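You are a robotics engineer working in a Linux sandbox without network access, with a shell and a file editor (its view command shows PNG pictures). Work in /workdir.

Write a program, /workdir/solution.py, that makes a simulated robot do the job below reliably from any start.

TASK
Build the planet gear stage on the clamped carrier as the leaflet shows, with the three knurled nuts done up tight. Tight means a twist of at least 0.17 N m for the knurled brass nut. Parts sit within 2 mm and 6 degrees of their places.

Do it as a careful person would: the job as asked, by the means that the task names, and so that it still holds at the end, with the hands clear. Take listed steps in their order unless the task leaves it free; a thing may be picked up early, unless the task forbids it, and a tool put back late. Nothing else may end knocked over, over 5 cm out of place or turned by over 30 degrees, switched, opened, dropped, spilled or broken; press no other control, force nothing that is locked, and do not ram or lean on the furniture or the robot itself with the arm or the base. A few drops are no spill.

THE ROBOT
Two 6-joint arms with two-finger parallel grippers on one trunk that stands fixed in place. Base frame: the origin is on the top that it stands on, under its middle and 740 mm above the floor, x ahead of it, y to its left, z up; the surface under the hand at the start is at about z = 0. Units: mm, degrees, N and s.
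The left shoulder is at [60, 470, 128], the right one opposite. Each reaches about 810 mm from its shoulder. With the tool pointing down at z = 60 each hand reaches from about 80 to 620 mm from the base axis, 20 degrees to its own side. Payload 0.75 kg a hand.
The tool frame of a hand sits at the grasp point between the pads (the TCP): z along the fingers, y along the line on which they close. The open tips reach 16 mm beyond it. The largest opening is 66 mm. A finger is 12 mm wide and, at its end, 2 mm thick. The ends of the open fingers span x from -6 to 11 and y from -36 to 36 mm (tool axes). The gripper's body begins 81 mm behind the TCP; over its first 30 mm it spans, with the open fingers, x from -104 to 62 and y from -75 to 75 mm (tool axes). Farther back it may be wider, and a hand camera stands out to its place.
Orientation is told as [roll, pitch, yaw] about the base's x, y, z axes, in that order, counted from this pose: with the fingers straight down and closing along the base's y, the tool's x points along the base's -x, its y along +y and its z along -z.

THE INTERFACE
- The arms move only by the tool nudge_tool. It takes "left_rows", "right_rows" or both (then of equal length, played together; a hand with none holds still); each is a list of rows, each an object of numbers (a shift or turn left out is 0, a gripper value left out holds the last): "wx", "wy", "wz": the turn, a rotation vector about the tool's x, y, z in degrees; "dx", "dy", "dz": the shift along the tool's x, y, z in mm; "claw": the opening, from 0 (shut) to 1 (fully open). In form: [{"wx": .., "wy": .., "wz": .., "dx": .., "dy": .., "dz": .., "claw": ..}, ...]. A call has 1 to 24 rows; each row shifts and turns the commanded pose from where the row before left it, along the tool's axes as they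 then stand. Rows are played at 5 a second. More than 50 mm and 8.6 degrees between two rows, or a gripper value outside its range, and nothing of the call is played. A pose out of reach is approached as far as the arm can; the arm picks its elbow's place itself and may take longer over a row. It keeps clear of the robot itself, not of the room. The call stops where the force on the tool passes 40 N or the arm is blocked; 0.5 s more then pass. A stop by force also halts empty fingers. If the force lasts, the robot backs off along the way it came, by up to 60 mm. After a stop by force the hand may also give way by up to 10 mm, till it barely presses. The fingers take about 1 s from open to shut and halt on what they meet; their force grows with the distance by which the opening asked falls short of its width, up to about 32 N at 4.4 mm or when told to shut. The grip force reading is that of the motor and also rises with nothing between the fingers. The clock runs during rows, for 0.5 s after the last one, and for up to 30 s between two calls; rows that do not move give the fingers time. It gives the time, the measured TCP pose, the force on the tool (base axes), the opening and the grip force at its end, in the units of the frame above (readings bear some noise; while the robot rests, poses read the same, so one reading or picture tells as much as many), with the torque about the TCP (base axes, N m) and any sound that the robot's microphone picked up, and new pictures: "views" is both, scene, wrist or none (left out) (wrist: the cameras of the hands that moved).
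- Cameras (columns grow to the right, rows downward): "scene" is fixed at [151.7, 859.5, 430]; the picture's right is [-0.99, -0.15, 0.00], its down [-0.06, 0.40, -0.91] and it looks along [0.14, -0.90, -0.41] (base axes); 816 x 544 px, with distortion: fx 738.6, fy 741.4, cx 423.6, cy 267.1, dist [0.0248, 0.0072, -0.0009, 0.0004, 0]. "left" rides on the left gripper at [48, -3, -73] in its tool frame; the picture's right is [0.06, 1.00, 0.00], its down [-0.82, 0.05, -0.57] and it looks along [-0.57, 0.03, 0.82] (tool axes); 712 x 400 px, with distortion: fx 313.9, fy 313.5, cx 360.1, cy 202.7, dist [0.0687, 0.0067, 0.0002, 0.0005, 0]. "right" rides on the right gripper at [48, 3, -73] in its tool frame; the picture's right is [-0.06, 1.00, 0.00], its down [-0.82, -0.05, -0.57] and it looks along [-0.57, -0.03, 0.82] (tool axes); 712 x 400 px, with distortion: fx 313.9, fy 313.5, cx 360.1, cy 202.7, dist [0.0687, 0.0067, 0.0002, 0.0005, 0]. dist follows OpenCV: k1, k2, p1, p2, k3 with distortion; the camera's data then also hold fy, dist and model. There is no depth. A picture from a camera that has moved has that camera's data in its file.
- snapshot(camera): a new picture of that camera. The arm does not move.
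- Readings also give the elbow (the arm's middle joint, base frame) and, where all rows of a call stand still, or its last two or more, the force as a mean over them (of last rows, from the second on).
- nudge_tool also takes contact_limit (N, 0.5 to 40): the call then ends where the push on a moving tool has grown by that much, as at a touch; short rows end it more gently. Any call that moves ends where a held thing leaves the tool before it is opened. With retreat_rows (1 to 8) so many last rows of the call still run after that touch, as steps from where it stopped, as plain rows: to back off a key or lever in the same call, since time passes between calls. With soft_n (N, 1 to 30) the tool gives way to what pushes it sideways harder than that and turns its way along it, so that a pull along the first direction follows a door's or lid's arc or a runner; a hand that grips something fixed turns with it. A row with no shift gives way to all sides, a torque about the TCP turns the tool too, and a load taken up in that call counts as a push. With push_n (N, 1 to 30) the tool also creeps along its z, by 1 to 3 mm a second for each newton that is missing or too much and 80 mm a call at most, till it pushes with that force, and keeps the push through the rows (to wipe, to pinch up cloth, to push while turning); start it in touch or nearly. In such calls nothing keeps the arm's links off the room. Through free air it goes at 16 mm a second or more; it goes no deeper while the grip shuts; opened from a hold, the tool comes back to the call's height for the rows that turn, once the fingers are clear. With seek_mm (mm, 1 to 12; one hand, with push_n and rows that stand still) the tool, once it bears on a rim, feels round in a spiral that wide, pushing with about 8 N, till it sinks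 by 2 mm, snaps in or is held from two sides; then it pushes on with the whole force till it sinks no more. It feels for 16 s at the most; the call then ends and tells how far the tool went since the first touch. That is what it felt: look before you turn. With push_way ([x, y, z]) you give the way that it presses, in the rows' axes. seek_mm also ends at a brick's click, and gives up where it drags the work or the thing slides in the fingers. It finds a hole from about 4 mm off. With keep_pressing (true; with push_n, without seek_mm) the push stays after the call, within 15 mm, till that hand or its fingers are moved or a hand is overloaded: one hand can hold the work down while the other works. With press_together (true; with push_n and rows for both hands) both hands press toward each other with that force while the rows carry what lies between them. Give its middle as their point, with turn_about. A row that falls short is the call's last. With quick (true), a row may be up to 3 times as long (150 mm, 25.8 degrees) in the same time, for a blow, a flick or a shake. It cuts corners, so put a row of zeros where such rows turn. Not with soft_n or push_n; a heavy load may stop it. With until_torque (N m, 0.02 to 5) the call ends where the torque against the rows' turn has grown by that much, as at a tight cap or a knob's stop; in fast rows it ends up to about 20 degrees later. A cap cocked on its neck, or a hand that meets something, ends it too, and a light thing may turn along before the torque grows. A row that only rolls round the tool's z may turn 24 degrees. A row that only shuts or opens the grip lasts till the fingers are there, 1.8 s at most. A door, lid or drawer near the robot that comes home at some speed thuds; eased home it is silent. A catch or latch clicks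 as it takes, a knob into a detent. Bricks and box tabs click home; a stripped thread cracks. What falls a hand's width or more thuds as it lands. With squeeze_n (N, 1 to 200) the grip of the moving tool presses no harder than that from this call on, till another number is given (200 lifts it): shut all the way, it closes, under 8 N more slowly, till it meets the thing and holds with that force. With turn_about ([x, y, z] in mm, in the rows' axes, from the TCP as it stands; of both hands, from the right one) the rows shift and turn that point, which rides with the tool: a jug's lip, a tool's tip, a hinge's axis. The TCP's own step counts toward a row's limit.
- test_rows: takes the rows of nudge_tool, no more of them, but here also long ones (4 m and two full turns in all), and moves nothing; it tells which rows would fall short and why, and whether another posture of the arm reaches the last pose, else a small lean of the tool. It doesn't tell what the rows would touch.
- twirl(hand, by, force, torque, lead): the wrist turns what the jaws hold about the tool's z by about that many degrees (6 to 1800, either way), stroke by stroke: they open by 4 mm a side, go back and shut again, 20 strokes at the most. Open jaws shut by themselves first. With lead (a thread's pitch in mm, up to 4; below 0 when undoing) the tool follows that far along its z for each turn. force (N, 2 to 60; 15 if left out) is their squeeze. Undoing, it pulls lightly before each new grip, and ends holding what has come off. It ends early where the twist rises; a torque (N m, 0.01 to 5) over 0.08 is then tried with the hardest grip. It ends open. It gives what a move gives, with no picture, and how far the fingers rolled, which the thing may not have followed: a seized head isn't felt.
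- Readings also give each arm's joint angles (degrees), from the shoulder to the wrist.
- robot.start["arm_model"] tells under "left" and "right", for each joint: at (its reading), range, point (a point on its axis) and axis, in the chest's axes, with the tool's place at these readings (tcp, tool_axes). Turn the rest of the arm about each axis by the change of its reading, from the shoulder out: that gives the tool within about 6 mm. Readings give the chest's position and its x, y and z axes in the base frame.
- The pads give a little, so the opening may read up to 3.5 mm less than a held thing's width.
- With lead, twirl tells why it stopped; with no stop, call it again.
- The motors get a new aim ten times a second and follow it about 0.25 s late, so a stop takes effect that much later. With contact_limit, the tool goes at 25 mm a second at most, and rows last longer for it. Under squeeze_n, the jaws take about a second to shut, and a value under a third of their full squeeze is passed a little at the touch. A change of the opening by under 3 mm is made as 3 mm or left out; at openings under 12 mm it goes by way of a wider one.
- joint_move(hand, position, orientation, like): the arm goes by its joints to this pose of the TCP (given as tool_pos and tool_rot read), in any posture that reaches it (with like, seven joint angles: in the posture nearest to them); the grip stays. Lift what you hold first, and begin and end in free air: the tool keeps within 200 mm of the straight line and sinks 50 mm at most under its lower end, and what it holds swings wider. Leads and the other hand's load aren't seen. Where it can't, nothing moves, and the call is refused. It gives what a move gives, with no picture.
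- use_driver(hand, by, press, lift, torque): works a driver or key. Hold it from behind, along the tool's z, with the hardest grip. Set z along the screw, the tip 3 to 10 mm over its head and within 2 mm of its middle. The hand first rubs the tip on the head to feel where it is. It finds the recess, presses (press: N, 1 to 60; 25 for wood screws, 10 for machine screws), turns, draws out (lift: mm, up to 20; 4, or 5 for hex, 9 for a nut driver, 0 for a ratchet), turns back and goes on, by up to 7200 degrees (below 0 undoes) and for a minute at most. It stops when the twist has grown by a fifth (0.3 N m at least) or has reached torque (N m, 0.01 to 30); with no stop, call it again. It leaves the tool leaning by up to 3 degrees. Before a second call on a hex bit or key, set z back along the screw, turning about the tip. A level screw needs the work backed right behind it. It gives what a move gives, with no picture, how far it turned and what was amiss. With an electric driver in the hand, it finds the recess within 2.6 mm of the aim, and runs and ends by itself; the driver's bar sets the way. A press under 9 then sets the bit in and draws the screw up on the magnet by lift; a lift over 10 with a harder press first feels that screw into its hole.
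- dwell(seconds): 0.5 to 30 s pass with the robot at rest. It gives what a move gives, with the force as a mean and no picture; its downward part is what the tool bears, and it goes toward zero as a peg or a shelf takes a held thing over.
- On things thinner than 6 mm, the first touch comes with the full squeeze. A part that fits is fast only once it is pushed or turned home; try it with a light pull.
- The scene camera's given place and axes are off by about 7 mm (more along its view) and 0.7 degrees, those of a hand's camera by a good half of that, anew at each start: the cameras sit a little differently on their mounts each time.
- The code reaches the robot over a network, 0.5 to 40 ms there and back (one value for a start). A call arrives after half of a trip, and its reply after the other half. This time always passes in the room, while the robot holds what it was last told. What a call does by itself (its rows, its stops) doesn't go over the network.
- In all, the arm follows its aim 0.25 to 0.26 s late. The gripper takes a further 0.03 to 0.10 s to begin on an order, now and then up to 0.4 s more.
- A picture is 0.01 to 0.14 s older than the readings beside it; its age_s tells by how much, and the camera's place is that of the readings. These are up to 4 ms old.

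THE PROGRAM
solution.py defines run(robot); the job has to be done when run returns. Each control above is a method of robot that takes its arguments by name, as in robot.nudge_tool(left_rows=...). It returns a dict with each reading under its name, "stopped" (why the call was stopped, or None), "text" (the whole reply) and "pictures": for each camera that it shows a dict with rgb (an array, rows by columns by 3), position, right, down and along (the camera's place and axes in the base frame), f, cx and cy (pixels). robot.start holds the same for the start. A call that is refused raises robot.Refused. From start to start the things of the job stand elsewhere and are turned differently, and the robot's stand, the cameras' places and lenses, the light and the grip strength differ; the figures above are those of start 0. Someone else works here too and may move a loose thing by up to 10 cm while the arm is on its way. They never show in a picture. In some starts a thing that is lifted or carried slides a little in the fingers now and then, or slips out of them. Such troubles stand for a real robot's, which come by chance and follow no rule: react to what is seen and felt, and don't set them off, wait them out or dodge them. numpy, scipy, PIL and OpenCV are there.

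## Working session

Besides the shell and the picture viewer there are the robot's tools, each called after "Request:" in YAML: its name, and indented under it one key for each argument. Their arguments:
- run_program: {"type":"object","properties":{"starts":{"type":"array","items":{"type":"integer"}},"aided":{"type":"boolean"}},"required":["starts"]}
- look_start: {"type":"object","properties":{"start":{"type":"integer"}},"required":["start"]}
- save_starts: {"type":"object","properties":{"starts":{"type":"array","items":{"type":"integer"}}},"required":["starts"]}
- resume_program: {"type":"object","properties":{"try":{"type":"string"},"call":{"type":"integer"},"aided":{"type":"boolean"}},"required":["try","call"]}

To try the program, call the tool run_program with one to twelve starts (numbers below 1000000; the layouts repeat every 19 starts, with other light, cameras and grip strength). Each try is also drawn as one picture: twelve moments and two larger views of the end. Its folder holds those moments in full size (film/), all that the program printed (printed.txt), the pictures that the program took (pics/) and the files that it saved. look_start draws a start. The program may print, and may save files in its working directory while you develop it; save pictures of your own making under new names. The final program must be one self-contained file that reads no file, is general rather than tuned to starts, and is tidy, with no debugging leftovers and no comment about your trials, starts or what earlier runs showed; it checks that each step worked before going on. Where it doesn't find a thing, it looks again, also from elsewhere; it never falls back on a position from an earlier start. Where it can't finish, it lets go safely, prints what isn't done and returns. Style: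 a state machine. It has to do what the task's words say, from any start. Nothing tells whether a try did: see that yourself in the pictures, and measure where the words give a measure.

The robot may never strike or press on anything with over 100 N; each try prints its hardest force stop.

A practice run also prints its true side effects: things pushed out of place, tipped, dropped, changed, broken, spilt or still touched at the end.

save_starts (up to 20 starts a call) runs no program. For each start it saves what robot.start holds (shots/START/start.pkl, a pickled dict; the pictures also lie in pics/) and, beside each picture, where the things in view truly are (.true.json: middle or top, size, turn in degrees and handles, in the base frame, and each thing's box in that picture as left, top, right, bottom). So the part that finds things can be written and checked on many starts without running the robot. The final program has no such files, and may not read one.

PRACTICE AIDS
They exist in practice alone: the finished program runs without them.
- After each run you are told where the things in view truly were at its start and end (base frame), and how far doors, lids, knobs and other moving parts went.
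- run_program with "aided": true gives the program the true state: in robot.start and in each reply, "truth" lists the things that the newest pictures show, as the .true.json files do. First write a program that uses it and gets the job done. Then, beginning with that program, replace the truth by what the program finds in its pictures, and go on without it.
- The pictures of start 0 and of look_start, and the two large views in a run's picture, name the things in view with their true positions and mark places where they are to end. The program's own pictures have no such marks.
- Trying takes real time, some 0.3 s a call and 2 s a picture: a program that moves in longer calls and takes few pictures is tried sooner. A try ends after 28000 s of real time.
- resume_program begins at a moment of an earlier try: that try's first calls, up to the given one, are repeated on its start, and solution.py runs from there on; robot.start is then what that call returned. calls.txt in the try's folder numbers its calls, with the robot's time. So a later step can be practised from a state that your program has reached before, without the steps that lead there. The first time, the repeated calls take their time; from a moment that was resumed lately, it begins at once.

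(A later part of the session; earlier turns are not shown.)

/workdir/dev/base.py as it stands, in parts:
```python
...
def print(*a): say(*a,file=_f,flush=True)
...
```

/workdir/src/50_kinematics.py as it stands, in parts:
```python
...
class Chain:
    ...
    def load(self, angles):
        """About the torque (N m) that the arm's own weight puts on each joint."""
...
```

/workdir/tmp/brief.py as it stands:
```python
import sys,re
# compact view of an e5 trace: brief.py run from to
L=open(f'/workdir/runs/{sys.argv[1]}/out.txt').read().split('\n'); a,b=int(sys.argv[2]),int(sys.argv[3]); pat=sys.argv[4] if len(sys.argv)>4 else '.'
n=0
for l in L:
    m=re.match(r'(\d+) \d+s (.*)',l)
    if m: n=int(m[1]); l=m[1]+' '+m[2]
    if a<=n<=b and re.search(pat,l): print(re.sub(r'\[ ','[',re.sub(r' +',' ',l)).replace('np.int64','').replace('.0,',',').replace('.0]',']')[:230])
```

View /workdir/runs/033_start168/ov/0227_ring.jpg

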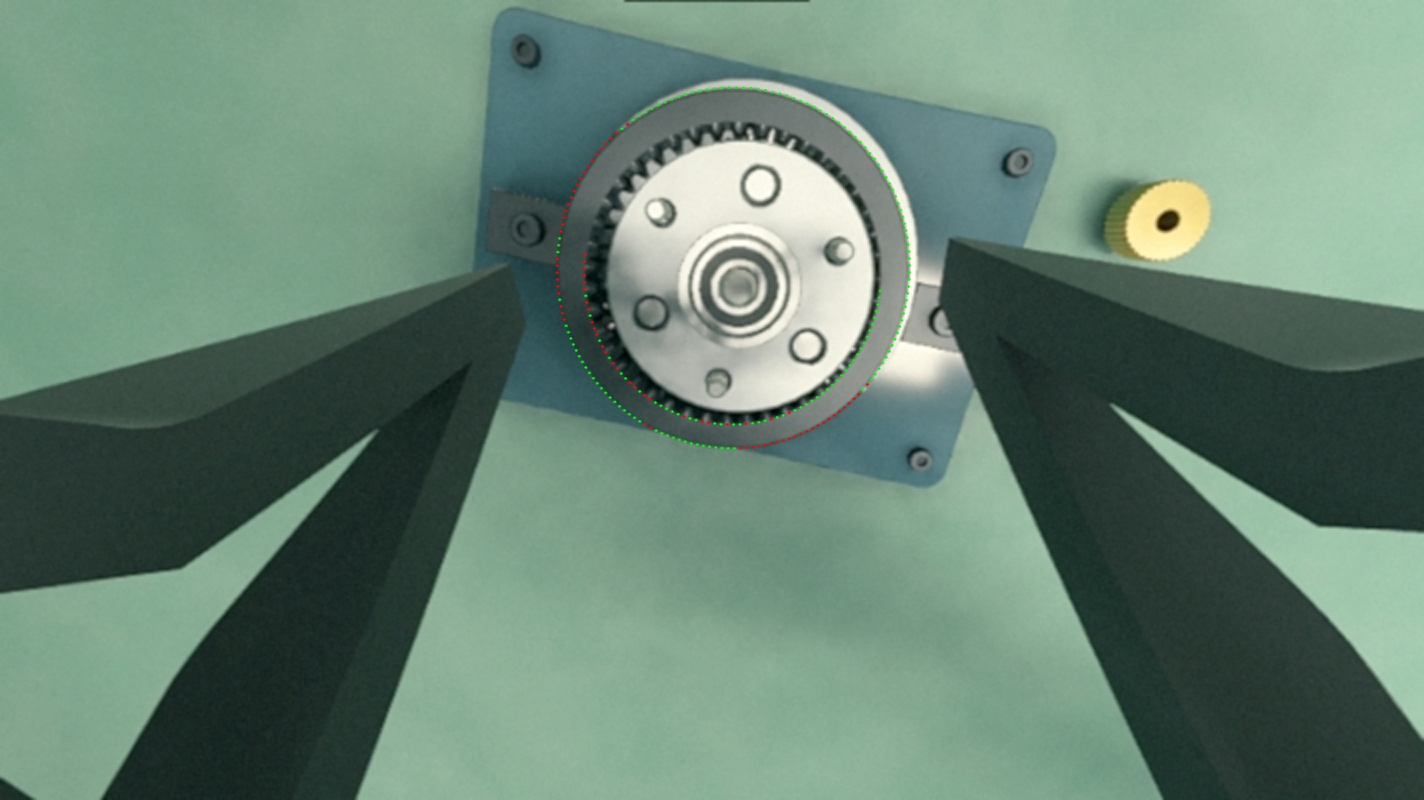

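View /workdir/runs/033_start168/ov/0175_placed.jpg

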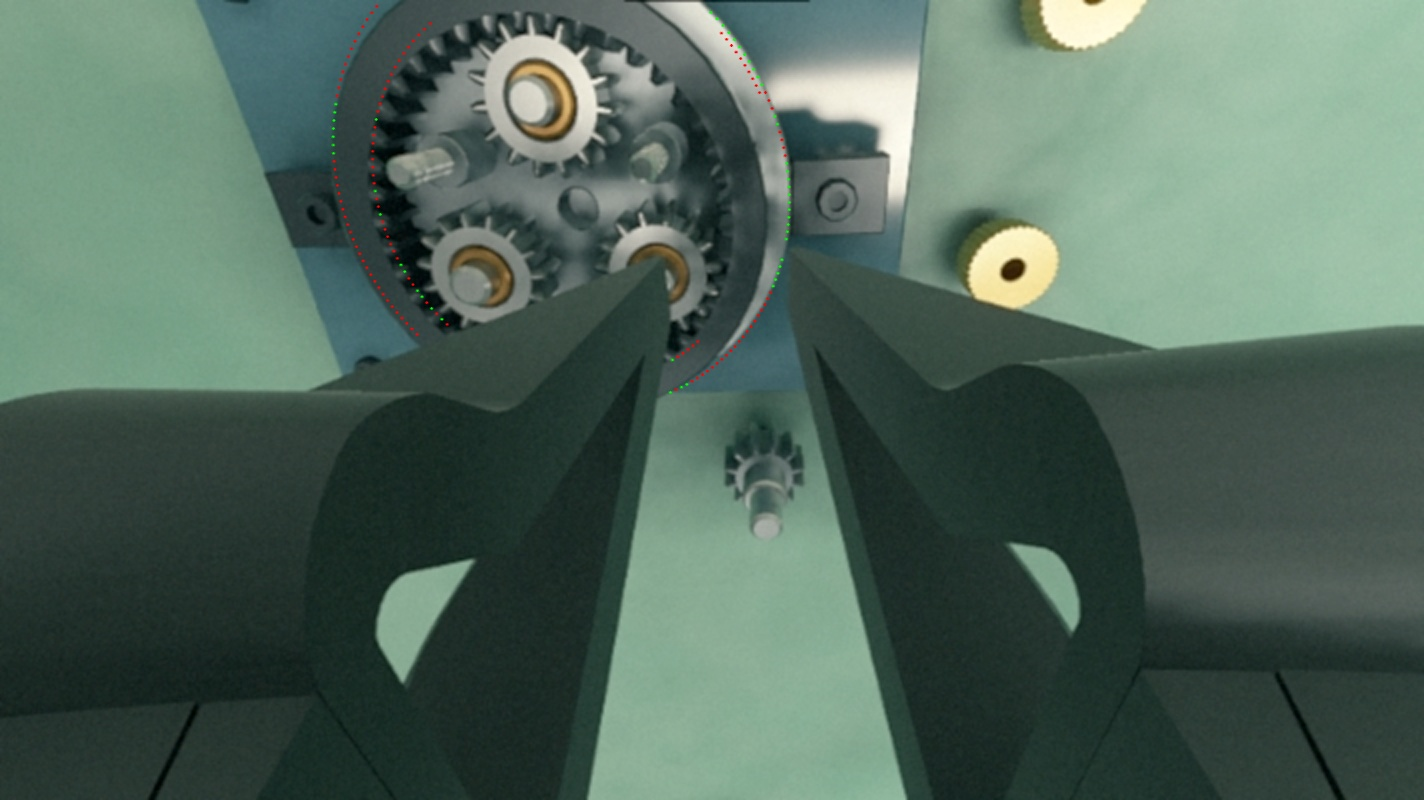

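```bash
cd /workdir && cat src/60_arm.py; python - <<'E'
import pickle,numpy as np
L=pickle.load(open('runs/033_start168/log.pkl','rb'))
for i in list(range(231,238))+list(range(244,250))+list(range(264,271)):
    n,a,o=L[i-1]
    print(i,n,{k:v for k,v in o.items() if k.endswith(('tool_pos','wrist_force','opening','grasp_force'))}, o.get('stopped'))
E
```

```text
# ---------------------------------------------------------------- one arm

class Blocked(Exception):
    """A move could not be made, or was stopped on its way."""


class Slipped(Exception):
    """The part has left the fingers."""


class Arm:
    """Moves one hand to true poses and looks through its camera."""

    ROW_SHIFT, ROW_TURN, ROW_ROLL, ROWS = 40.0, 7.8, 23.0, 23
    EMPTY = 4.0         # shut fingers that stand wider than this hold something
    LAG = np.array([0.14, -0.3, -0.1, 0.05, -0.2, -0.05])   # by which the joints trail their command in a descent
    PLAY = np.array([0.27, 0.35, 0.85, 0.1, 0.0, 0.1])      # what friction adds to it when they turn back
    LOAD_PLAY = np.array([0, 0.18, 0, 0, 0, 0])             # and how that grows with each N m that they bear

    def __init__(self, robot, hand, calibration):
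        self.robot, self.hand, self.calibration = robot, hand, calibration
        self.chain = Chain(robot.start, hand)
        self.angles = np.array(robot.start[f'{hand}_joint angles'])[JOINTS]
        self.laden = False
        self.usual_lag = self.LAG
        self.read(robot.start)
        self.resync()
        self.mount, self.mount_score = None, -1.0
        self.find_mount()

    def read(self, reply):
        angles = np.array(reply[f'{self.hand}_joint angles'])[JOINTS]
        self.calibration.travelled(self.hand, angles - self.angles)
        turn = Rotation.from_euler('xyz', reply[f'{self.hand}_tool_rot'], degrees=True).as_matrix()
        self.read_tool = pose(turn @ TOOL_DOWN, reply[f'{self.hand}_tool_pos'])
        self.angles = angles
        self.opening = reply[f'{self.hand}_opening']
        self.force = np.array(reply[f'{self.hand}_wrist_force'])
        self.torque = np.array(reply[f'{self.hand}_wrist_torque'])
        self.picture = reply.get('pictures', {}).get(self.hand)

    def resync(self):
        """After a call that chose its own end, the commanded pose is only about the measured one."""
        self.command, self.lag, self.anchored = self.angles, self.usual_lag, False

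    def anchor(self):
        """Makes the commanded pose known again, by a move on the spot."""
        frame = self.chain.forward(self.command)
        orientation = Rotation.from_matrix(frame[:3, :3] @ TOOL_DOWN.T).as_euler('xyz', degrees=True)
        try:
            self.read(self.robot.joint_move(hand=self.hand, position=frame[:3, 3].tolist(), orientation=orientation.tolist(),
                                            like=np.insert(self.command, 2, 0).tolist()))
        except self.robot.Refused:
            return
        self.anchored = True

    @property
    def error(self):
        return self.calibration.error(self.hand, self.chain, self.angles)

    @property
    def tool(self):
        """The tool's true pose."""
        return self.chain.forward(self.angles + self.error) @ inverse(self.chain.forward(self.angles)) @ self.read_tool

    def joints_for(self, target):
        """The readings at which the tool truly has this pose."""
        angles = self.chain.solve(target)
        angles = angles - self.calibration.error(self.hand, self.chain, angles - self.error)
        if self.chain.margins(angles).min() < -1:
            raise Blocked(f'the {self.hand} hand cannot reach {np.round(target[:3, 3])}')
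        return angles

    def margins(self, targets):
        """About how far each joint stays from its limits at each of many poses."""
        return self.chain.margins(self.chain.solve(targets) - self.error)

    def within_reach(self, target):
        """The pose, drawn towards the shoulder and turned as far as the arm's length and its joints' limits call for."""
        inward = unit((self.chain.shoulder - wrist_of(target)) * (1, 1, 0))
        targets = np.array([shifted(target, inward * by) for by in range(0, 200, 4)])
        target = targets[np.argmax(self.margins(targets)[:, 2] > 3)]
        for _ in range(20):
            angles = self.chain.solve(target) - self.error
            past = (angles - np.clip(angles, self.chain.LOW, self.chain.HIGH)) * (0, 0, 0, 1, 1, 1)
            if past.any():
                target = pose(self.chain.forward(angles - 1.5 * np.sign(past) + self.error)[:3, :3], target[:3, 3])
        return target

    def nudge(self, rows, look=False, **options):
        """Plays rows; tells whether the call ran to its end."""
        if look:
            rows, options = rows + [{}], dict(options, views='wrist')
        reply = self.robot.nudge_tool(**{f'{self.hand}_rows': rows}, **options)
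        self.read(reply)
        whole = not reply['stopped'] and not any('out of reach' in key for key in reply)
        if not whole:
            self.resync()
        if self.laden and (self.opening < self.EMPTY or 'left the tool' in str(reply['stopped'])):
            raise Slipped()
        return whole

    def play(self, legs, end, opening=None, look=False, **options):
        """Sends the command through lists of poses, a call for each, to these joint angles."""
        frame, self.command = self.chain.forward(self.command), end
        for leg in legs:
            rows = [row for a, b in zip([frame] + leg, leg) for row in self.rows(a, b)]
            frame = leg[-1]
            if opening is not None and leg is legs[0]:
                rows[0]['claw'] = float(min(opening / FULL_OPENING, 1))
            for first in range(0, len(rows), self.ROWS):
                last = leg is legs[-1] and first + self.ROWS >= len(rows)
                if not self.nudge(rows[first:first + self.ROWS], look and last, **options):
                    return False
        return True

    @staticmethod
    def rows(a, b):
        """The fewest rows that lead from one pose to another."""
        step = step_between(a, b)
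        count = int(max(norm(step[:3]) / 48, norm(step[3:]) / 8.4)) + 1
        frames = [stepped(a, step * share) for share in np.linspace(0, 1, count + 1)]
        steps = [inverse(here) @ there for here, there in zip(frames, frames[1:])]
        return [dict(zip(('dx', 'dy', 'dz', 'wx', 'wy', 'wz'), map(float, np.r_[s[:3, 3], rotvec(s)]))) for s in steps]

    def path(self, start, end, inward, shares):
        """Poses between two sets of joint angles; the wrist goes straight, or by inward nearer to the shoulder."""
        first, last = self.chain.forward(start), self.chain.forward(end)
        ends = np.array([wrist_of(first), wrist_of(last)]) - self.chain.shoulder
        inner = min(200.0, *np.linalg.norm(ends[:, :2], axis=1))
        frames = []
        for share in shares:
            turn = self.chain.forward(start + share * (end - start))[:3, :3]
            out = (ends[0] + share * (ends[1] - ends[0])) * (1, 1, 0)
            place = self.chain.shoulder + unit(out) * max(norm(out) - inward * np.sin(np.pi * share), inner)
            place += HAND_LENGTH * turn[:, 2]
            frames.append(pose(turn, [*place[:2], first[2, 3] + share * (last[2, 3] - first[2, 3])]))
        return frames

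    def legs(self, start, end, pace, inward):
        """The poses of the rows along a path: one eased list for each call."""
        samples = self.path(start, end, inward, np.linspace(0, 1, 13))
        steps = np.array([step_between(a, b) for a, b in zip(samples, samples[1:])])
        length = 12 * max(np.linalg.norm(steps[:, :3], axis=1).max() / pace,
                          np.linalg.norm(steps[:, 3:], axis=1).max() / self.ROW_TURN)
        calls = int(length // 20) + 1
        for count in range(1, self.ROWS):
            speeds = np.minimum(np.minimum(np.arange(1, count + 1), np.arange(count, 0, -1)), 3) / 3
            if speeds.sum() >= length / calls:
                break
        return [self.path(start, end, inward, (call + np.cumsum(speeds) / speeds.sum()) / calls) for call in range(calls)]

    def go(self, target, pace=ROW_SHIFT, inward=0.0, **options):
        """Moves to a true pose, allowing for the joints' friction; pace is the longest step of a row."""
        goal = self.joints_for(target)
        play = self.PLAY + self.LOAD_PLAY * self.chain.load(goal)
        self.lag, trail = self.usual_lag, self.usual_lag - play * (goal - self.angles < -0.15)
        if not self.play(self.legs(self.angles + trail, goal + trail, pace, inward), goal + trail, **options):
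            raise Blocked(f'the {self.hand} arm was stopped on its way')

    def rise(self, by, pace=25.0, **options):
        """Goes straight up as far as the arm can, and from there on as nearly so as it can."""
        targets = np.array([shifted(self.tool, UP * height) for height in np.linspace(0, by, 11)])
        straight = np.cumprod((self.margins(targets) > (-1, -1, 3, 0, 0, 0)).all(-1)).sum()
        if 2 < straight < len(targets):
            self.go(targets[straight - 1], pace)
        self.go(self.within_reach(targets[-1]), pace, **options)

    def dip(self, target, rise=0.0, circle=0.0, twist=0.0, about=None, **options):
        """Comes straight down towards a pose, aiming off by the lag that the joints have shown.

        With rise, it first goes up to so far over the pose, so that every joint comes the same way again.
        With circle, it ends in a small round, which shakes what it holds into a hole.
        With twist, it ends in a turn to and fro about the vertical through the point about.
        """
        goal = self.joints_for(target)
        rates = self.chain.rates(goal)
        end, path = goal + self.lag, []
        if rise:
            back = np.array([0.55, 1.9, 0, 0, 0, 0])
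            top = self.chain.solve(shifted(self.chain.forward(end), rise * UP))
            path = [self.command - (0, back[1] + 0.5, 0, 0, 0, 0), top - back, top - back, top]
        start = path[-1] if path else self.command
        count = int(np.clip(abs(rates[2] @ (end - start)) / 2.5 + 1, 2, 10))
        path += [start + (end - start) * np.sin(share) for share in np.linspace(0, 1.3, count + 1)[1:-1]] + [end]
        frames = [self.chain.forward(angles) for angles in path]
        last = frames[-1]
        if circle:
            frames += [shifted(last, np.r_[polar(circle, angle), 0]) for angle in range(0, 420, 60)] + [last]
        if twist:
            frames += [spun(last, twist * share, last[:3, 3] + about - target[:3, 3])
                       for share in (0.5, 1, 0.5, 0, -0.5, -1, -0.5, 0)]
        if not self.play([frames], end, **options):
            raise Blocked(f'the {self.hand} arm was stopped on its way down')

    def probe(self, target, **options):
        """Dips to a pose in free air, and learns from where the tool comes to rest."""
        self.dip(target, rise=11, **options)
        self.usual_lag = self.usual_lag + 0.3 * np.clip(self.command - self.angles - self.usual_lag, -1, 1)
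        self.learn_lag(target)

    def learn_lag(self, target, share=0.6):
        """Takes note that the last dip should have ended at this pose."""
        miss = np.linalg.solve(self.chain.rates(self.angles), step_between(self.tool, target))
        self.lag = self.lag + share * np.clip(miss, -2.5, 2.5)

    def roll(self, angle, step=ROW_ROLL, still=0, look=False):
        """Turns the wrist alone, clockwise as the hand sees it, step degrees a row, and then stands still for some rows."""
        count = int(abs(angle) / step) + 2
        speeds = np.minimum(np.minimum(np.arange(1, count + 1), np.arange(count, 0, -1)), 2)
        rows = [{'wz': float(turn)} for turn in angle * speeds / speeds.sum()] + [{}] * still
        self.command = self.command + (0, 0, 0, 0, 0, angle * self.chain.signs[5])
        if not self.nudge(rows, look):
            raise Blocked(f'the {self.hand} wrist was stopped in its turn')

    @property
    def twist(self):
        """The torque (N m) with which what it holds resists a clockwise turn."""
        return -float(self.torque @ self.read_tool[:3, 2])

    def grip(self, opening, **options):
        self.laden = False
        self.nudge([{'claw': float(min(opening / FULL_OPENING, 1))}], **options)

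    def raw_view(self):
        """The picture that came with the last move, or a new one."""
        if self.picture is None:
            self.picture = self.robot.snapshot(camera=self.hand)['pictures'][self.hand]
        return View(self.picture)

    def find_mount(self):
        """Finds how the camera truly sits, from the open fingers in its picture."""
        mount, score = camera_mount(self.raw_view(), self.read_tool, self.opening)
        if score > self.mount_score:
            self.mount, self.mount_score = mount, score

    def view(self):
        view = self.raw_view()
        view.camera = self.tool @ self.mount
        blank_fingers(view, self.tool, self.opening)
        return view

    def sight(self, view, shape, frame, on_carrier, scatter, least, cover=()):
        """Finds the carrier or the watched part in the view; a fit that scores least tunes the calibration."""
        rates = self.calibration.sensitivity(self.hand, self.chain, self.angles, frame, on_carrier)
        spread = self.calibration.spread(rates, scatter)
        fit = view.find(shape, frame, spread, cover)
        if fit.score >= least:
            seen = inverse(view.camera) @ fit.pose
            self.calibration.update(rates, spread, step_between(frame, fit.pose), fit.info)
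            view.camera = self.tool @ self.mount
            fit.pose = view.camera @ seen
        return fit


231 nudge_tool {'left_tool_pos': [354.5, 86.3, 118.6], 'left_wrist_force': [-6.1, 10.4, -2.1], 'left_opening': 14.0, 'left_grasp_force': 0.1, 'right_tool_pos': [255.5, -477.6, 247.4], 'right_wrist_force': [2.1, 0.6, -1.6], 'right_opening': 65.5, 'right_grasp_force': 0.1} None
232 nudge_tool {'left_tool_pos': [351.8, 87.1, 77.4], 'left_wrist_force': [1.9, -1.6, 4.0], 'left_opening': 14.0, 'left_grasp_force': 0.0, 'right_tool_pos': [255.6, -477.6, 247.7], 'right_wrist_force': [2.2, -0.5, -2.0], 'right_opening': 65.5, 'right_grasp_force': 0.1} None
233 nudge_tool {'left_tool_pos': [351.6, 86.3, 53.7], 'left_wrist_force': [0.7, -1.3, 3.8], 'left_opening': 14.0, 'left_grasp_force': 0.0, 'right_tool_pos': [255.9, -477.8, 247.9], 'right_wrist_force': [2.4, 0.0, -1.0], 'right_opening': 65.5, 'right_grasp_force': 0.2} None
234 nudge_tool {'left_tool_pos': [350.4, 85.5, 50.6], 'left_wrist_force': [0.5, -0.7, 2.1], 'left_opening': 14.0, 'left_grasp_force': 0.1, 'right_tool_pos': [255.9, -477.8, 248.2], 'right_wrist_force': [2.9, 0.7, -0.9], 'right_opening': 65.5, 'right_grasp_force': 0.0} None
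235 snapshot {} None
236 nudge_tool {'left_tool_pos': [349.5, 87.7, 49.7], 'left_wrist_force': [-0.4, 0.9, 10.9], 'left_opening': 28.4, 'left_grasp_force': 0.1, 'right_tool_pos': [255.9, -477.8, 248.3], 'right_wrist_force': [2.8, -0.6, -1.2], 'right_opening': 65.5, 'right_grasp_force': 0.1} None
237 nudge_tool {'left_tool_pos': [350.7, 86.5, 49.2], 'left_wrist_force': [-0.9, 0.3, 2.7], 'left_opening': 13.7, 'left_grasp_force': 0.0, 'right_tool_pos': [255.9, -477.8, 248.4], 'right_wrist_force': [1.7, -1.2, -2.3], 'right_opening': 65.5, 'right_grasp_force': 0.0} None
244 nudge_tool {'left_tool_pos': [352.0, 85.4, 77.1], 'left_wrist_force': [2.2, -2.4, 3.8], 'left_opening': 13.5, 'left_grasp_force': 0.1, 'right_tool_pos': [255.5, -478.0, 249.3], 'right_wrist_force': [1.1, 0.6, 0.1], 'right_opening': 65.5, 'right_grasp_force': 0.0} None
245 nudge_tool {'left_tool_pos': [352.5, 86.8, 51.5], 'left_wrist_force': [2.1, -1.8, 4.0], 'left_opening': 13.5, 'left_grasp_force': 0.2, 'right_tool_pos': [255.5, -478.1, 249.4], 'right_wrist_force': [1.5, 0.1, 0.2], 'right_opening': 65.5, 'right_grasp_force': 0.0} None
246 nudge_tool {'left_tool_pos': [350.2, 86.6, 51.5], 'left_wrist_force': [1.6, -1.9, 4.5], 'left_opening': 13.5, 'left_grasp_force': 0.1, 'right_tool_pos': [255.4, -478.1, 249.5], 'right_wrist_force': [1.3, 0.7, -0.5], 'right_opening': 65.5, 'right_grasp_force': 0.1} None
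247 snapshot {} None
248 nudge_tool {'left_tool_pos': [348.9, 89.5, 51.5], 'left_wrist_force': [-1.5, 2.4, 7.7], 'left_opening': 34.4, 'left_grasp_force': 0.1, 'right_tool_pos': [255.4, -478.1, 249.5], 'right_wrist_force': [1.3, 0.1, -0.3], 'right_opening': 65.5, 'right_grasp_force': 0.0} None
249 nudge_tool {'left_tool_pos': [349.6, 87.6, 51.6], 'left_wrist_force': [-0.7, 1.2, 0.4], 'left_opening': 14.4, 'left_grasp_force': 0.0, 'right_tool_pos': [255.4, -478.1, 249.5], 'right_wrist_force': [1.5, -0.1, -0.3], 'right_opening': 65.5, 'right_grasp_force': 0.1} None
264 nudge_tool {'left_tool_pos': [352.3, 85.4, 114.2], 'left_wrist_force': [8.9, -11.7, 1.1], 'left_opening': 14.2, 'left_grasp_force': 0.1, 'right_tool_pos': [255.2, -477.9, 250.3], 'right_wrist_force': [0.5, -1.1, -0.5], 'right_opening': 65.5, 'right_grasp_force': 0.0} None
265 nudge_tool {'left_tool_pos': [351.9, 85.1, 75.7], 'left_wrist_force': [2.0, -2.3, 4.2], 'left_opening': 14.2, 'left_grasp_force': 0.1, 'right_tool_pos': [255.2, -477.9, 250.3], 'right_wrist_force': [1.1, 0.4, -1.3], 'right_opening': 65.5, 'right_grasp_force': 0.0} None
266 nudge_tool {'left_tool_pos': [352.2, 85.4, 50.3], 'left_wrist_force': [1.2, -0.9, 4.1], 'left_opening': 14.2, 'left_grasp_force': 0.1, 'right_tool_pos': [255.2, -477.9, 250.4], 'right_wrist_force': [0.5, -0.1, -0.3], 'right_opening': 65.5, 'right_grasp_force': 0.0} None
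267 nudge_tool {'left_tool_pos': [349.7, 85.6, 51.2], 'left_wrist_force': [0.1, 0.2, 3.2], 'left_opening': 14.2, 'left_grasp_force': 0.1, 'right_tool_pos': [255.2, -477.9, 250.4], 'right_wrist_force': [0.9, 0.9, 0.0], 'right_opening': 65.5, 'right_grasp_force': 0.1} None
268 snapshot {} None
269 nudge_tool {'left_tool_pos': [347.8, 89.7, 50.7], 'left_wrist_force': [-3.4, 5.3, 12.8], 'left_opening': 34.9, 'left_grasp_force': 0.0, 'right_tool_pos': [255.2, -477.9, 250.4], 'right_wrist_force': [-0.4, 0.0, 0.1], 'right_opening': 65.5, 'right_grasp_force': 0.1} None
270 nudge_tool {'left_tool_pos': [348.6, 87.3, 49.2], 'left_wrist_force': [-2.9, 3.7, 3.5], 'left_opening': 14.0, 'left_grasp_force': 0.0, 'right_tool_pos': [255.2, -477.9, 250.4], 'right_wrist_force': [1.0, 0.6, 0.7], 'right_opening': 65.5, 'right_grasp_force': 0.0} None
```

```bash
cd /workdir && sed -n 330,392p src/80_job.py; cat src/65_table.py | sed -n 1,140p; cat tmp/ed.py; cat dev/tonut.py dev/oldck.py; cat tmp/tot.py
```

```text
        self.see_part(view)
        over = apply(part.frame, part.kind.hoops)[..., 2].max() - apply(self.grasp_pose, [3, 0, TIP])[2] + 10
        self.arm.go(shifted(self.grasp_pose, over * UP), pace=25, opening=part.opening(move.hold), look=True)
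        return State.GRASP if self.see_part(self.arm.view()) else self.missing('it was not where it had been seen')

    def confirms(self, view):
        """Whether the view shows the part that is to be taken, rather than nothing or something else."""
        part = self.move.part
        if part.tilt or part.level:
            return self.settles(view, 8)
        seen = [other for other in self.table.take_in(view) if overlap(other, part)]
        fits = settle(view, part, 8) > 0.35 or any(map(part.resembles, seen))
        return fits and all(part.resembles(other) or other.score < max(part.score + 0.15, 0.45) for other in seen)

    def missing(self, trouble):
        """The part is not where, or not as, it was seen."""
        part = self.move.part
        self.table.parts = [other for other in self.table.parts if not (part.resembles(other) or other.tilt or other.level)]
        self.table.lose(part.kind)
        self.planner.shunned.append((self.move.arm, self.grasp_pose))
        self.survey.suspect(0.3, part.place)
        return self.setback(State.SEARCH, trouble)

    def grasp(self):
        arm, part, hold = self.arm, self.move.part, self.move.hold
        arm.probe(self.grasp_pose, look=True)
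        self.see_part(arm.view())
        self.home_in(lambda: self.grasp_pose, 2.0, 2.5, 1.5)
        arm.grip(0, squeeze_n=200)
        if not min(part.kind.width, part.span(hold)) - 4 < arm.opening < part.span(hold) + 3:
            self.let_go(part.opening(hold))
            return self.missing('the fingers did not close on it')
        arm.laden = True
        self.table.forget(part)
        self.held = inverse(arm.tool) @ self.standing(part)
        self.held[1, 3] -= apply(self.held @ hold, [3, 0, TIP - 3])[1]
        arm.rise(max(self.too_low(arm.tool), 30), look=True)
        self.see_held(arm.view())
        return State.SET_DOWN if self.move.rest else State.CARRY

    def set_down(self):
        arm, rest = self.arm, self.move.rest

        def target():
            return self.standing(rest) @ inverse(self.held)

        self.travel(shifted(target(), 25 * UP), look=True)
        self.see_held(arm.view())
        for attempt in range(4):
            arm.dip(shifted(target(), -UP * (1 + attempt)), rise=10 * (attempt > 0))
            if arm.tool[2, 3] < target()[2, 3] + 1.5:
                break
        place = (arm.tool @ self.held @ pose(None, UP * rest.kind.height / 2))[:2, 3]
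        self.let_go(arm.opening + 18)
        arm.rise(40, pace=15)
        if not self.move.part.tilt:
            self.table.parts.append(replace(rest, place=place, score=1.0))
            return self.setback(State.CHOOSE, 'it could not be set down so that a hand can fit it')
        self.table.lose(rest.kind)
        self.table.add_lead(Part(rest.kind, 0, place, score=1.0, sure=True))
        self.survey.suspect(0.3, place)
        return self.setback(State.INSPECT, 'it could not be stood up')

# ---------------------------------------------------------------- the table

class Table:
    """What is known of the table: its loose parts, and how high other things rise on it."""

    CELL, CORNER, SIZE = 8.0, np.array([-200.0, -720.0]), (125, 181)
    LEVELS = (240, 190, 150, 115, 85, 60, 40, 25, 12, 0)
    RANGE = 600         # from the carrier, within which a stray part is looked for
    DOUBT = 0.25        # what a view takes from a part's score; a view that shows the part adds its own

    def __init__(self, calibration):
        self.calibration = calibration
        self.parts = []
        self.built = CARRIER        # with what has been fitted to it
        self.fitted = []
        self.stray = None           # the kind of which a part has fallen, or has been moved
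        self.leads, self.blanks = [], []        # where it may be, and where it has been looked for in vain
        self.cells = self.CORNER + self.CELL * np.moveaxis(np.indices(self.SIZE), 0, -1)
        self.heights = np.full(self.SIZE, 300.0)

    def take_in(self, view):
        """Adds what a view shows; gives the parts in it."""
        carrier = self.calibration.carrier
        base = [(x * BASE[0], y * BASE[1], z) for x in (-1, 1) for y in (-1, 1) for z in (0, 12)]
        known = grown(filled([view.project(apply(carrier, base + hoop(40, STAGE_TOP)))], view.free.shape), 6)
        view.marked = view.marked & ~known | view.warm
        found = [part for part in spot_parts(view) if not self.on_carrier(part.place)]
        for lead in self.traces(view) if self.stray else ():
            self.add_lead(lead)
        self.carve(view, known | filled([piece for part in found for piece in part.pieces(view)], known.shape))
        for part in self.parts:
            if not (part.tilt or part.level) and part.shown(view) > 0.95 and norm(part.frame[:3, 3] - view.eye) < 520:
                part.score -= self.DOUBT
        for part in found:
            same = next(filter(part.resembles, self.parts), None)
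            if same:
                same.place, same.score = (same.place + part.place) / 2, same.score + part.score
                same.face(part.frame)
                part.sure = same.sure
            elif part.kind is self.stray and len(part.kind.tilts) > 1:
                self.add_lead(replace(part, sure=True))
            else:
                self.parts.append(replace(part, score=part.score - self.DOUBT))
        self.parts = [part for part in self.parts if part.score > 0]
        return found

    def fit(self, slot, turn):
        """Takes note of a part that sits in its slot; the ring has too much play to serve as a landmark."""
        shape = slot.kind.shape.moved(*slot.place, slot.seat, turn)
        self.built = self.built + (Shape(tubes=shape.tubes) if slot.kind is RING else shape)
        place = slot.frame(self.calibration.carrier, 0)[:2, 3]
        self.fitted.append(Part(slot.kind, 0, place, level=slot.seat, sure=True))

    def on_carrier(self, place):
        return (abs(apply(inverse(self.calibration.carrier), [*place, 0])[:2]) < BASE - 4).all()

    def lose(self, kind):
        """Begins the hunt for a stray part of a kind; with None, ends it."""
        self.stray, self.leads, self.blanks = kind, [], []
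        for part in [part for kind in KINDS for part in self.credible(kind)] if kind else ():
            part.sure = part.sure or part.score > 0.5

    def add_lead(self, lead):
        same = next((other for other in self.leads if norm(other.place - lead.place) < 30), None)
        if same:
            same.score, same.sure = same.score + lead.score, same.sure or lead.sure
        elif all(norm(place - lead.place) > 25 for place in self.blanks):
            self.leads.append(lead)

    def next_lead(self, last=None):
        """Takes the weightiest lead off the list; after a closer look at one, the weightiest near it, if there is any."""
        leads = [lead for lead in self.leads if not last or norm(lead.place - last.place) < 50]
        lead = max(leads, key=SCORE, default=last)
        self.leads = [other for other in self.leads if other is not lead]
        return replace(lead, sure=lead.sure or bool(last and last.sure))

    def blank_known(self, view, kind, but=None):
        """Takes from the view's free pixels those of known things that have the colour of a kind of part."""
        parts = [part for part in self.parts + self.fitted if part.sure and (kind.grey or not part.kind.grey)]
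        pieces = [piece for part in parts if not (but and but.resembles(part)) for piece in part.pieces(view)]
        for x, y, _, radius, z0, z1 in CARRIER.tubes if kind.grey else ():
            pieces.append(view.project(apply(self.calibration.carrier, np.add(hoop(radius, z0) + hoop(radius, z1), (x, y, 0)))))
        return view.without(grown(filled(pieces, view.free.shape), 4))

    def traces(self, view):
        """Where the view shows the stray part's colour in a place that was seen bare before; scored by their size."""
        kind, view = self.stray, self.blank_known(view, self.stray)
        mask = (view.metals[int(kind.grey)] > 0.7) & (view.tint[..., 2] > -1.3) & view.free
        pixels = np.argwhere(mask)[:, ::-1]
        for level in self.LEVELS if len(pixels) else ():
            if level < view.eye[2] - 40:
                mask[tuple(pixels[self.under(self.heights, view.on_level(pixels, level + 3)) > level + 12].T[::-1])] = False
        for pixel, area in patches(view, cv2.morphologyEx(mask.astype(np.uint8), cv2.MORPH_OPEN, np.ones((2, 2))) > 0):
            ray = np.array([view.on_level(pixel, level + 8)[0] for level in range(60, -1, -4)])
            point = ray[np.argmax(self.support(ray) > ray[:, 2] - 10)]
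            distance = norm(point - view.eye)
            size = area * (distance / view.focal[0]) ** 2 / kind.area
            if distance < 520 and 0.15 < size < 3 and norm(point[:2] - self.calibration.carrier[:2, 3]) < self.RANGE:
                yield Part(kind, 0, point[:2], score=min(size, 1 / size), level=self.support(point))

    def support(self, points):
        """The height of the carrier's broad surfaces, or of the table, under these points."""
        local = apply(inverse(self.calibration.carrier), points)
        levels = BASE_TOP * (abs(local[..., :2]) < BASE).all(-1)
        for x, y, inner, outer, _, top in self.built.tubes[self.built.tubes[:, 3] > 11]:
            apart = np.hypot(local[..., 0] - x, local[..., 1] - y)
            levels = np.maximum(levels, top * (apart < outer) * (apart >= inner))
        return levels

    def carve(self, view, known):
        """Lowers the heights wherever the view shows the bare table, or known things, through them."""
        doubtful = view.marked | (view.cast[..., 0] > 0.08) & (view.cast[..., 2] < 0) | (view.cast[..., 2] < -0.55)
        blocked = grown(doubtful & ~grown(known, 8) | ~view.free, 4)
        for level in self.LEVELS:
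            pixels = view.project(np.insert(self.cells, 2, level + 3, axis=-1).reshape(-1, 3))
            clear = view.shows(pixels)
            clear[clear] = ~blocked[tuple(np.round(pixels[clear]).astype(int).T[::-1])]
            self.heights[clear.reshape(self.SIZE) & (self.heights > level)] = level

    def forget(self, part):
        self.parts = [other for other in self.parts if not overlap(other, part)]

    def credible(self, kind):
        """The parts of a kind that the views bear out, the surest first."""
        parts = [part for part in self.parts if part.kind is kind and part.score > 0.12
                 and not any(overlap(part, other) and other.score > part.score for other in self.parts)]
        return sorted(parts, key=lambda part: -part.score)

    def relief(self, without=None):
        """How high things rise over each cell, with the carrier and the loose parts."""
        heights = self.heights.copy()
        local = (self.cells - self.calibration.carrier[:2, 3]) @ self.calibration.carrier[:2, :2]
        stamps = [((abs(local) < BASE + 4).all(-1), BASE_TOP)]
        stamps += [(np.linalg.norm(local - (x, y), axis=-1) < radius + 5, top) for x, y, _, radius, _, top in self.built.tubes]
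        for part in self.parts:
            if not (without and overlap(part, without)):
                points = apply(part.frame, part.kind.hoops).reshape(-1, 3)
                reach = np.linalg.norm(points[:, :2] - part.place, axis=1).max() + 5
                stamps.append((np.linalg.norm(self.cells - part.place, axis=-1) < reach, points[:, 2].max()))
        for cells, height in stamps:
def sub(f,a,b):
    f='/workdir/'+f; s=open(f).read(); assert s.count(a)==1,(f,a,s.count(a)); open(f,'w').write(s.replace(a,b))
def between(f,a,b,new):
    f='/workdir/'+f; s=open(f).read(); assert s.count(a)==1,(f,a,s.count(a)); i=s.index(a); j=s.index(b,i); open(f,'w').write(s[:i]+new+s[j:])
J,A,P,T,S,SH,E,K='src/80_job.py','src/60_arm.py','src/70_plan.py','src/65_table.py','src/45_spotting.py','src/40_shapes.py','src/20_edges.py','src/50_kinematics.py'
_ch=Job.choose
Job.choose=lambda j:State.END if j.slot.kind is NUT else _ch(j)
def prepare(job):
    if not hasattr(job,'pushes'): job.pushes=0
    for a in job.arms:
        if not hasattr(a,'usual_lag'): a.usual_lag=a.LAG
    job.todo=[s for s in leaflet()][-len(job.todo):] if job.todo[-1].kind is NUT else job.todo
    trace('TODO',[s.kind.name for s in job.todo])
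import sys,re,glob,pickle,numpy as np
for d in sorted(sum((glob.glob(f'/workdir/runs/{a}*') for a in sys.argv[1:]),[])):
    try: G=pickle.load(open(d+'/log.pkl','rb')); L=open(d+'/out.txt').read().split('\n')
    except Exception: continue
    G=[G[0]]*(int(L[0].split()[0]))+G
    S=[int(l.split()[0]) for l in L if 'STATE START_NUT' in l]; E=[int(l.split()[0]) for l in L if 'STATE CHOOSE' in l]
    force=[max(o.get('left_grasp_force',0),o.get('right_grasp_force',0)) for _,_,o in G]
    for s in S:
        e=min([x for x in E if x>s],default=None)
        if not e: continue
        def nut(o,near=None):
            T=[t for t in o.get('truth') or [] if t['name']=='knurled brass nut' and t['centre'][2]>50]
            return max(T,key=lambda t:t['centre'][2],default=None) if near is None else next((t for t in T if np.hypot(*np.subtract(t['centre'][:2],near))<8),None)
        i=s
        while not (G[i][2]['pictures'] and nut(G[i][2])): i-=1
        t=nut(G[i][2]); near=t['centre'][:2]; y=t['yaw']; tot=0; cmd=0; shut=True; seq=[]
        for j in range(s+1,e+1):
            name,k,o=G[j]; rows=k.get('left_rows') or k.get('right_rows') or []
            for r in rows:
                if 'claw' in r: shut=r['claw']==0
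                if shut and set(r)=={'wz'}: cmd+=r['wz']
            t=o['pictures'] and nut(o,near)
            if t:
                dy=(y-t['yaw'])%360
                if dy>cmd+25: dy-=360
                tot+=dy; y=t['yaw']; cmd=0; seq.append(int(dy))
        pk=[max(int(x) for x in re.search(r'\[(.*?)\]',l)[1].split()) for l in L if 'judge' in l and s<int(l.split()[0])<=e]
        print(d[14:],s,'total',tot,'grip %.1f'%np.median([f for f in force[s:e] if f>10]),pk[-4:],[x for x in seq if x][:2],[x for x in seq if x][-6:])
```

```bash
cd /workdir && python tmp/brief.py 033_start170 440 500 | cut -c1-170 | head -70; python tmp/tot.py 033_start170; ls runs/033_start170; tail -5 runs/033_start170/out.txt
```

```text
440 grip 34 -> 34.4
440 STATE REACH_NUT 14
440 STROKES right 0.91 328.00 0.00
443 STATE TURN_NUT 14
443 see car 0.48 n600 [0. 0. 0. -0.] 
443 placed 0.66 n124 [0.1 0.1 3.7 -0.4 -0.7 0. ] TRUE [356. -75.] [58, 80] t0 y52.0
444 dip r [0.2 -0.1 1.8] F [1.2 1.1 3.6]
445 grip 0 -> 22.4
446 roll 328 twist 0.06 open 22.4 z 84.3 F [-5. -6.7 0.3]
447 grip 34 -> 34.2
448 roll -328 twist -0.03 open 34.2 z 81.7 F [-2.7 -4.2 -0.5]
448 STATE TURN_NUT 14
448 see car 0.46 n642 [0. 0. -0. -0.] 
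448 placed 0.64 n159 [0.1 0.2 4. -0.5 0.1 -0. ] TRUE [356. -75.] [57, 79] t0 y84.0
449 dip r [-1.4 0.8 1.3] F [-0.3 -0.2 3.9]
450 grip 0 -> 22.6
451 roll 328 twist 0.00 open 22.4 z 84.8 F [1.1 1.1 3.5]
452 grip 34 -> 33.6
453 roll -328 twist 0.01 open 33.6 z 81.7 F [0.5 0.6 1.3]
453 STATE TURN_NUT 14
453 see car 0.46 n659 [0. 0. 0. -0.] 
453 placed 0.64 n158 [0.1 0.1 3.3 -0.8 0.3 -0. ] TRUE [356. -75.] [56, 78] t0 y120.0
454 dip r [-0.1 -0.6 0.5] F [1.5 0.7 3. ]
455 grip 0 -> 22.6
456 roll 328 twist 0.01 open 22.6 z 82.4 F [2.1 0.5 4.7]
457 grip 34 -> 33.6
458 roll -328 twist -0.02 open 33.6 z 80.2 F [-1.2 -1.9 1.3]
458 STATE TURN_NUT 14
458 see car 0.44 n665 [0. 0. 0. 0.] 
458 placed 0.66 n158 [-0.1 0.2 2.5 -0.7 0.8 -0. ] TRUE [356. -75.] [55, 77] t0 y152.0
459 dip r [0.2 -1.1 -0.7] F [2. 0.2 3.4]
460 grip 0 -> 22.4
461 roll 328 twist 0.03 open 22.4 z 81.5 F [-6.4 -7.6 2.1]
462 grip 34 -> 34.2
463 roll -328 twist -0.02 open 34.2 z 77.8 F [2.5 2.8 1.9]
463 STATE TURN_NUT 14
463 see car 0.45 n683 [-0. -0. -0. -0.] 
463 placed 0.64 n162 [-0.2 0.2 1.5 -0.5 0.8 -0. ] TRUE [356. -75.] [54, 76] t0 y-174.0
464 dip r [-1. -0.2 0.1] F [-1. -0.5 3.2]
465 grip 0 -> 22.4
466 roll 328 twist 0.06 open 22.4 z 80.5 F [-0.7 0.6 4.4]
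467 grip 34 -> 34.2
468 roll -328 twist -0.03 open 34.2 z 78.9 F [2.7 2.2 2.4]
468 STATE TURN_NUT 14
468 see car 0.44 n686 [0. 0. 0. 0.] 
468 placed 0.64 n158 [-0. 0.2 0.6 -0.5 0.5 -0. ] TRUE [356. -75.] [53, 75] t0 y-141.0
469 dip r [0.4 -0.6 0.1] F [0.8 1.1 3.7]
470 grip 0 -> 22.6
471 roll 328 twist -0.01 open 22.4 z 79.8 F [-5.2 -6.4 -0.9]
472 grip 34 -> 33.6
473 roll -328 twist -0.11 open 31.6 z 78.6 F [4.7 -8.3 2.5]
473 STATE TURN_NUT 14
473 see car 0.48 n760 [0.2 0. 0. 0. ] 
473 placed 0.00 n0 [0. 0. 0.6 0. 0. 0. ] TRUE [356. -75.] [52, 74] t0 y179.0
473 SETBACK 1 it was not seen on its stud at [383.9 -92.9 78.7]
473 STATE CHECK 14
474 see car 0.52 n702 [-0.1 0.1 0.1 0. ] 
474 placed 0.72 n60 [-0.6 0.6 -0.9 -0.3 0. -0. ] TRUE [356. -75.] [52, 74] t0 y179.0
474 placed 0.52 n67 [0.2 0.5 1.8 -0.6 0.8 0. ] TRUE [356. -75.] [52, 74] t0 y179.0
474 STATE REACH_NUT 14
474 STROKES right 0.91 328.00 0.00
475 STATE TURN_NUT 14
475 see car 0.46 n652 [-0. -0. 0. 0.] 
475 placed 0.65 n125 [-0.3 0. -1.5 -0.4 -0.6 -0. ] TRUE [356. -75.] [52, 74] t0 y179.0
476 dip r [-0.1 -0.3 0.5] F [1.4 1.9 4.3]
477 grip 0 -> 22.4
478 roll 50 twist -0.01 open 22.4 z 78.3 F [-0.9 -3. 3.6]
485 judge [0 7 8 13 12 26 22 21] 0 moved [-0.7 -1.9 -2.5]
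486 grip 34 -> 33.4
487 roll -119 twist -0.04 open 33.6 z 75.6 F [-2.2 -1.8 1.1]
033_start170 303 total 2183.0 grip 21.0 [25, 23, 19, 26] [60, 328] [2, 1, 2, 1, 1, 1]
033_start170 437 total 1829.0 grip 21.0 [25, 25, 27, 25] [60, 328] [1, 2, 2, 1, 1, 1]
033_start170 604 total 2187.0 grip 21.0 [25, 21, 21, 21] [30, 324] [3, 1, 1, 1, 1, 1]
calls.txt
ck_107.pkl
ck_108.pkl
ck_115.pkl
ck_124.pkl
ck_125.pkl
ck_130.pkl
ck_135.pkl
ck_142.pkl
ck_151.pkl
ck_152.pkl
ck_157.pkl
ck_164.pkl
ck_165.pkl
ck_171.pkl
ck_176.pkl
ck_183.pkl
ck_190.pkl
ck_191.pkl
ck_197.pkl
ck_202.pkl
ck_209.pkl
ck_217.pkl
ck_218.pkl
ck_224.pkl
ck_226.pkl
ck_229.pkl
ck_234.pkl
ck_243.pkl
ck_244.pkl
ck_249.pkl
ck_257.pkl
ck_258.pkl
ck_264.pkl
ck_272.pkl
ck_273.pkl
ck_278.pkl
ck_286.pkl
ck_29.pkl
ck_292.pkl
ck_294.pkl
ck_299.pkl
ck_306.pkl
ck_34.pkl
ck_41.pkl
ck_42.pkl
ck_424.pkl
ck_425.pkl
ck_431.pkl
ck_440.pkl
ck_47.pkl
ck_473.pkl
ck_474.pkl
ck_54.pkl
ck_55.pkl
ck_591.pkl
ck_592.pkl
ck_600.pkl
ck_607.pkl
ck_61.pkl
ck_69.pkl
ck_728.pkl
ck_729.pkl
ck_76.pkl
ck_83.pkl
ck_84.pkl
ck_88.pkl
ck_90.pkl
ck_96.pkl
film
film.png
log.pkl
out.txt
ov
pics
printed.txt
solution.py
vw
729 1607s   see car 0.46 n717 [-0.1  0.   0.1  0. ] 
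729 1607s   placed 0.70 n115 [-0.4  0.4 -0.9 -0.6  0.4  0. ] TRUE [ 399. -100.] [52.0, 74.0] t0 y15.0
729 1607s   placed 0.67 n115 [-0.2  0.5 -0.3 -0.5  0.4  0. ] TRUE [ 399. -100.] [52.0, 74.0] t0 y15.0
729 1607s STATE CHOOSE 16
732 1616s END 0 None
```

```bash
cd /workdir && python - <<'E'
import pickle,numpy as np
L=pickle.load(open('runs/033_start170/log.pkl','rb'))
for i in list(range(462,478)):
    n,a,o=L[i]
    print(i,n,len(a.get('right_rows',[])),{k[6:]:v for k,v in o.items() if k.startswith('right') and k.endswith(('tool_pos','tool_rot','wrist_force','opening','angles'))}, [(t['centre'],t['yaw']) for t in o.get('truth') or [] if 'nut' in t['name']] if o['pictures'] else '')
E
ls runs/033_start170/ov | grep -E "04[67]"; ls runs/033_start170/pics | head -3
```

```text
462 nudge_tool 1 {'tool_pos': [358.6, -79.2, 79.1], 'tool_rot': [0.6, -1.6, -110.8], 'wrist_force': [-3.8, -5.5, -0.4], 'opening': 34.2, 'joint angles': [53.0, 31.2, 0.0, 73.4, -1.0, 76.8, 164.0]} 
463 nudge_tool 17 {'tool_pos': [358.5, -80.0, 77.4], 'tool_rot': [1.5, -1.1, -143.4], 'wrist_force': [2.5, 2.8, 1.9], 'opening': 34.2, 'joint angles': [53.0, 31.2, 0.0, 73.7, -1.1, 76.6, -163.4]} [([400.0, -50.0, 63.0], -165.0), ([356.0, -75.0, 65.0], -174.0), ([667.0, -351.0, 11.0], 52.0)]
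464 nudge_tool 9 {'tool_pos': [359.0, -79.4, 81.5], 'tool_rot': [1.5, -0.8, -143.0], 'wrist_force': [-1.0, -0.5, 3.2], 'opening': 34.2, 'joint angles': [53.1, 30.9, 0.0, 73.3, -1.3, 77.0, -163.6]} 
465 nudge_tool 1 {'tool_pos': [358.6, -79.2, 80.6], 'tool_rot': [1.5, -1.0, -143.0], 'wrist_force': [-4.2, -5.6, 1.4], 'opening': 22.4, 'joint angles': [53.1, 31.0, 0.0, 73.3, -1.2, 77.0, -163.7]} 
466 nudge_tool 16 {'tool_pos': [358.6, -79.3, 79.8], 'tool_rot': [0.8, -1.7, -110.6], 'wrist_force': [-0.7, 0.6, 4.4], 'opening': 22.4, 'joint angles': [53.1, 31.1, 0.0, 73.3, -1.3, 76.9, 163.9]} 
467 nudge_tool 1 {'tool_pos': [359.4, -78.8, 79.5], 'tool_rot': [0.9, -1.5, -111.0], 'wrist_force': [2.0, 3.8, 2.6], 'opening': 34.2, 'joint angles': [53.1, 31.1, 0.0, 73.4, -1.3, 76.6, 164.4]} 
468 nudge_tool 17 {'tool_pos': [358.5, -79.8, 78.2], 'tool_rot': [1.6, -1.1, -143.5], 'wrist_force': [2.7, 2.2, 2.4], 'opening': 34.2, 'joint angles': [53.1, 31.2, 0.0, 73.6, -1.3, 76.7, -163.2]} [([400.0, -50.0, 63.0], -165.0), ([356.0, -75.0, 64.0], -141.0), ([667.0, -351.0, 11.0], 52.0)]
469 nudge_tool 9 {'tool_pos': [360.1, -79.7, 80.9], 'tool_rot': [1.1, -0.5, -143.3], 'wrist_force': [0.8, 1.1, 3.7], 'opening': 34.2, 'joint angles': [52.8, 30.7, 0.0, 73.7, -1.0, 76.3, -163.7]} 
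470 nudge_tool 1 {'tool_pos': [359.1, -78.8, 80.6], 'tool_rot': [1.3, -0.4, -143.2], 'wrist_force': [1.1, 1.1, 4.5], 'opening': 22.6, 'joint angles': [53.0, 30.7, 0.0, 73.8, -1.1, 76.2, -163.5]} 
471 nudge_tool 16 {'tool_pos': [359.1, -78.9, 79.3], 'tool_rot': [0.8, -1.1, -111.0], 'wrist_force': [-5.2, -6.4, -0.9], 'opening': 22.4, 'joint angles': [53.0, 30.9, 0.0, 73.7, -1.1, 76.2, 164.3]} 
472 nudge_tool 1 {'tool_pos': [358.6, -78.9, 78.8], 'tool_rot': [0.7, -1.4, -111.2], 'wrist_force': [-4.4, -5.7, 0.0], 'opening': 33.6, 'joint angles': [53.0, 31.0, 0.0, 73.7, -1.1, 76.4, 164.4]} 
473 nudge_tool 17 {'tool_pos': [384.1, -100.7, 78.2], 'tool_rot': [2.5, -0.8, -146.7], 'wrist_force': [4.7, -8.3, 2.5], 'opening': 31.6, 'joint angles': [49.6, 31.1, 0.0, 73.7, -2.2, 76.6, -163.3]} [([400.0, -50.0, 63.0], -165.0), ([356.0, -75.0, 63.0], 179.0), ([667.0, -351.0, 11.0], 52.0)]
474 nudge_tool 6 {'tool_pos': [384.6, -98.6, 115.3], 'tool_rot': [2.5, -0.7, -146.9], 'wrist_force': [0.7, 0.8, -5.6], 'opening': 33.6, 'joint angles': [49.7, 29.9, 0.0, 68.5, -2.2, 82.9, -163.2]} [([400.0, -50.0, 63.0], -165.0), ([356.0, -75.0, 63.0], 179.0), ([667.0, -351.0, 11.0], 52.0)]
475 nudge_tool 4 {'tool_pos': [360.6, -78.9, 101.3], 'tool_rot': [1.6, -0.9, -143.2], 'wrist_force': [-0.1, 0.1, 3.6], 'opening': 33.6, 'joint angles': [53.0, 30.3, 0.0, 70.4, -1.4, 80.5, -163.6]} [([400.0, -50.0, 63.0], -165.0), ([356.0, -75.0, 63.0], 179.0), ([667.0, -351.0, 11.0], 52.0)]
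476 nudge_tool 9 {'tool_pos': [360.0, -79.5, 79.5], 'tool_rot': [1.2, -0.6, -143.1], 'wrist_force': [1.4, 1.9, 4.3], 'opening': 33.6, 'joint angles': [52.9, 30.9, 0.0, 73.7, -1.0, 76.2, -163.8]} 
477 nudge_tool 1 {'tool_pos': [359.1, -78.9, 78.2], 'tool_rot': [1.1, -0.7, -143.1], 'wrist_force': [0.2, -0.8, 4.2], 'opening': 22.4, 'joint angles': [53.0, 31.1, 0.0, 73.7, -0.9, 76.2, -163.8]} 
0047_held.jpg
0463_placed.jpg
0468_placed.jpg
0473_placed.jpg
0474_placed.jpg
0475_placed.jpg
000_left.json
000_left.png
000_right.json
```

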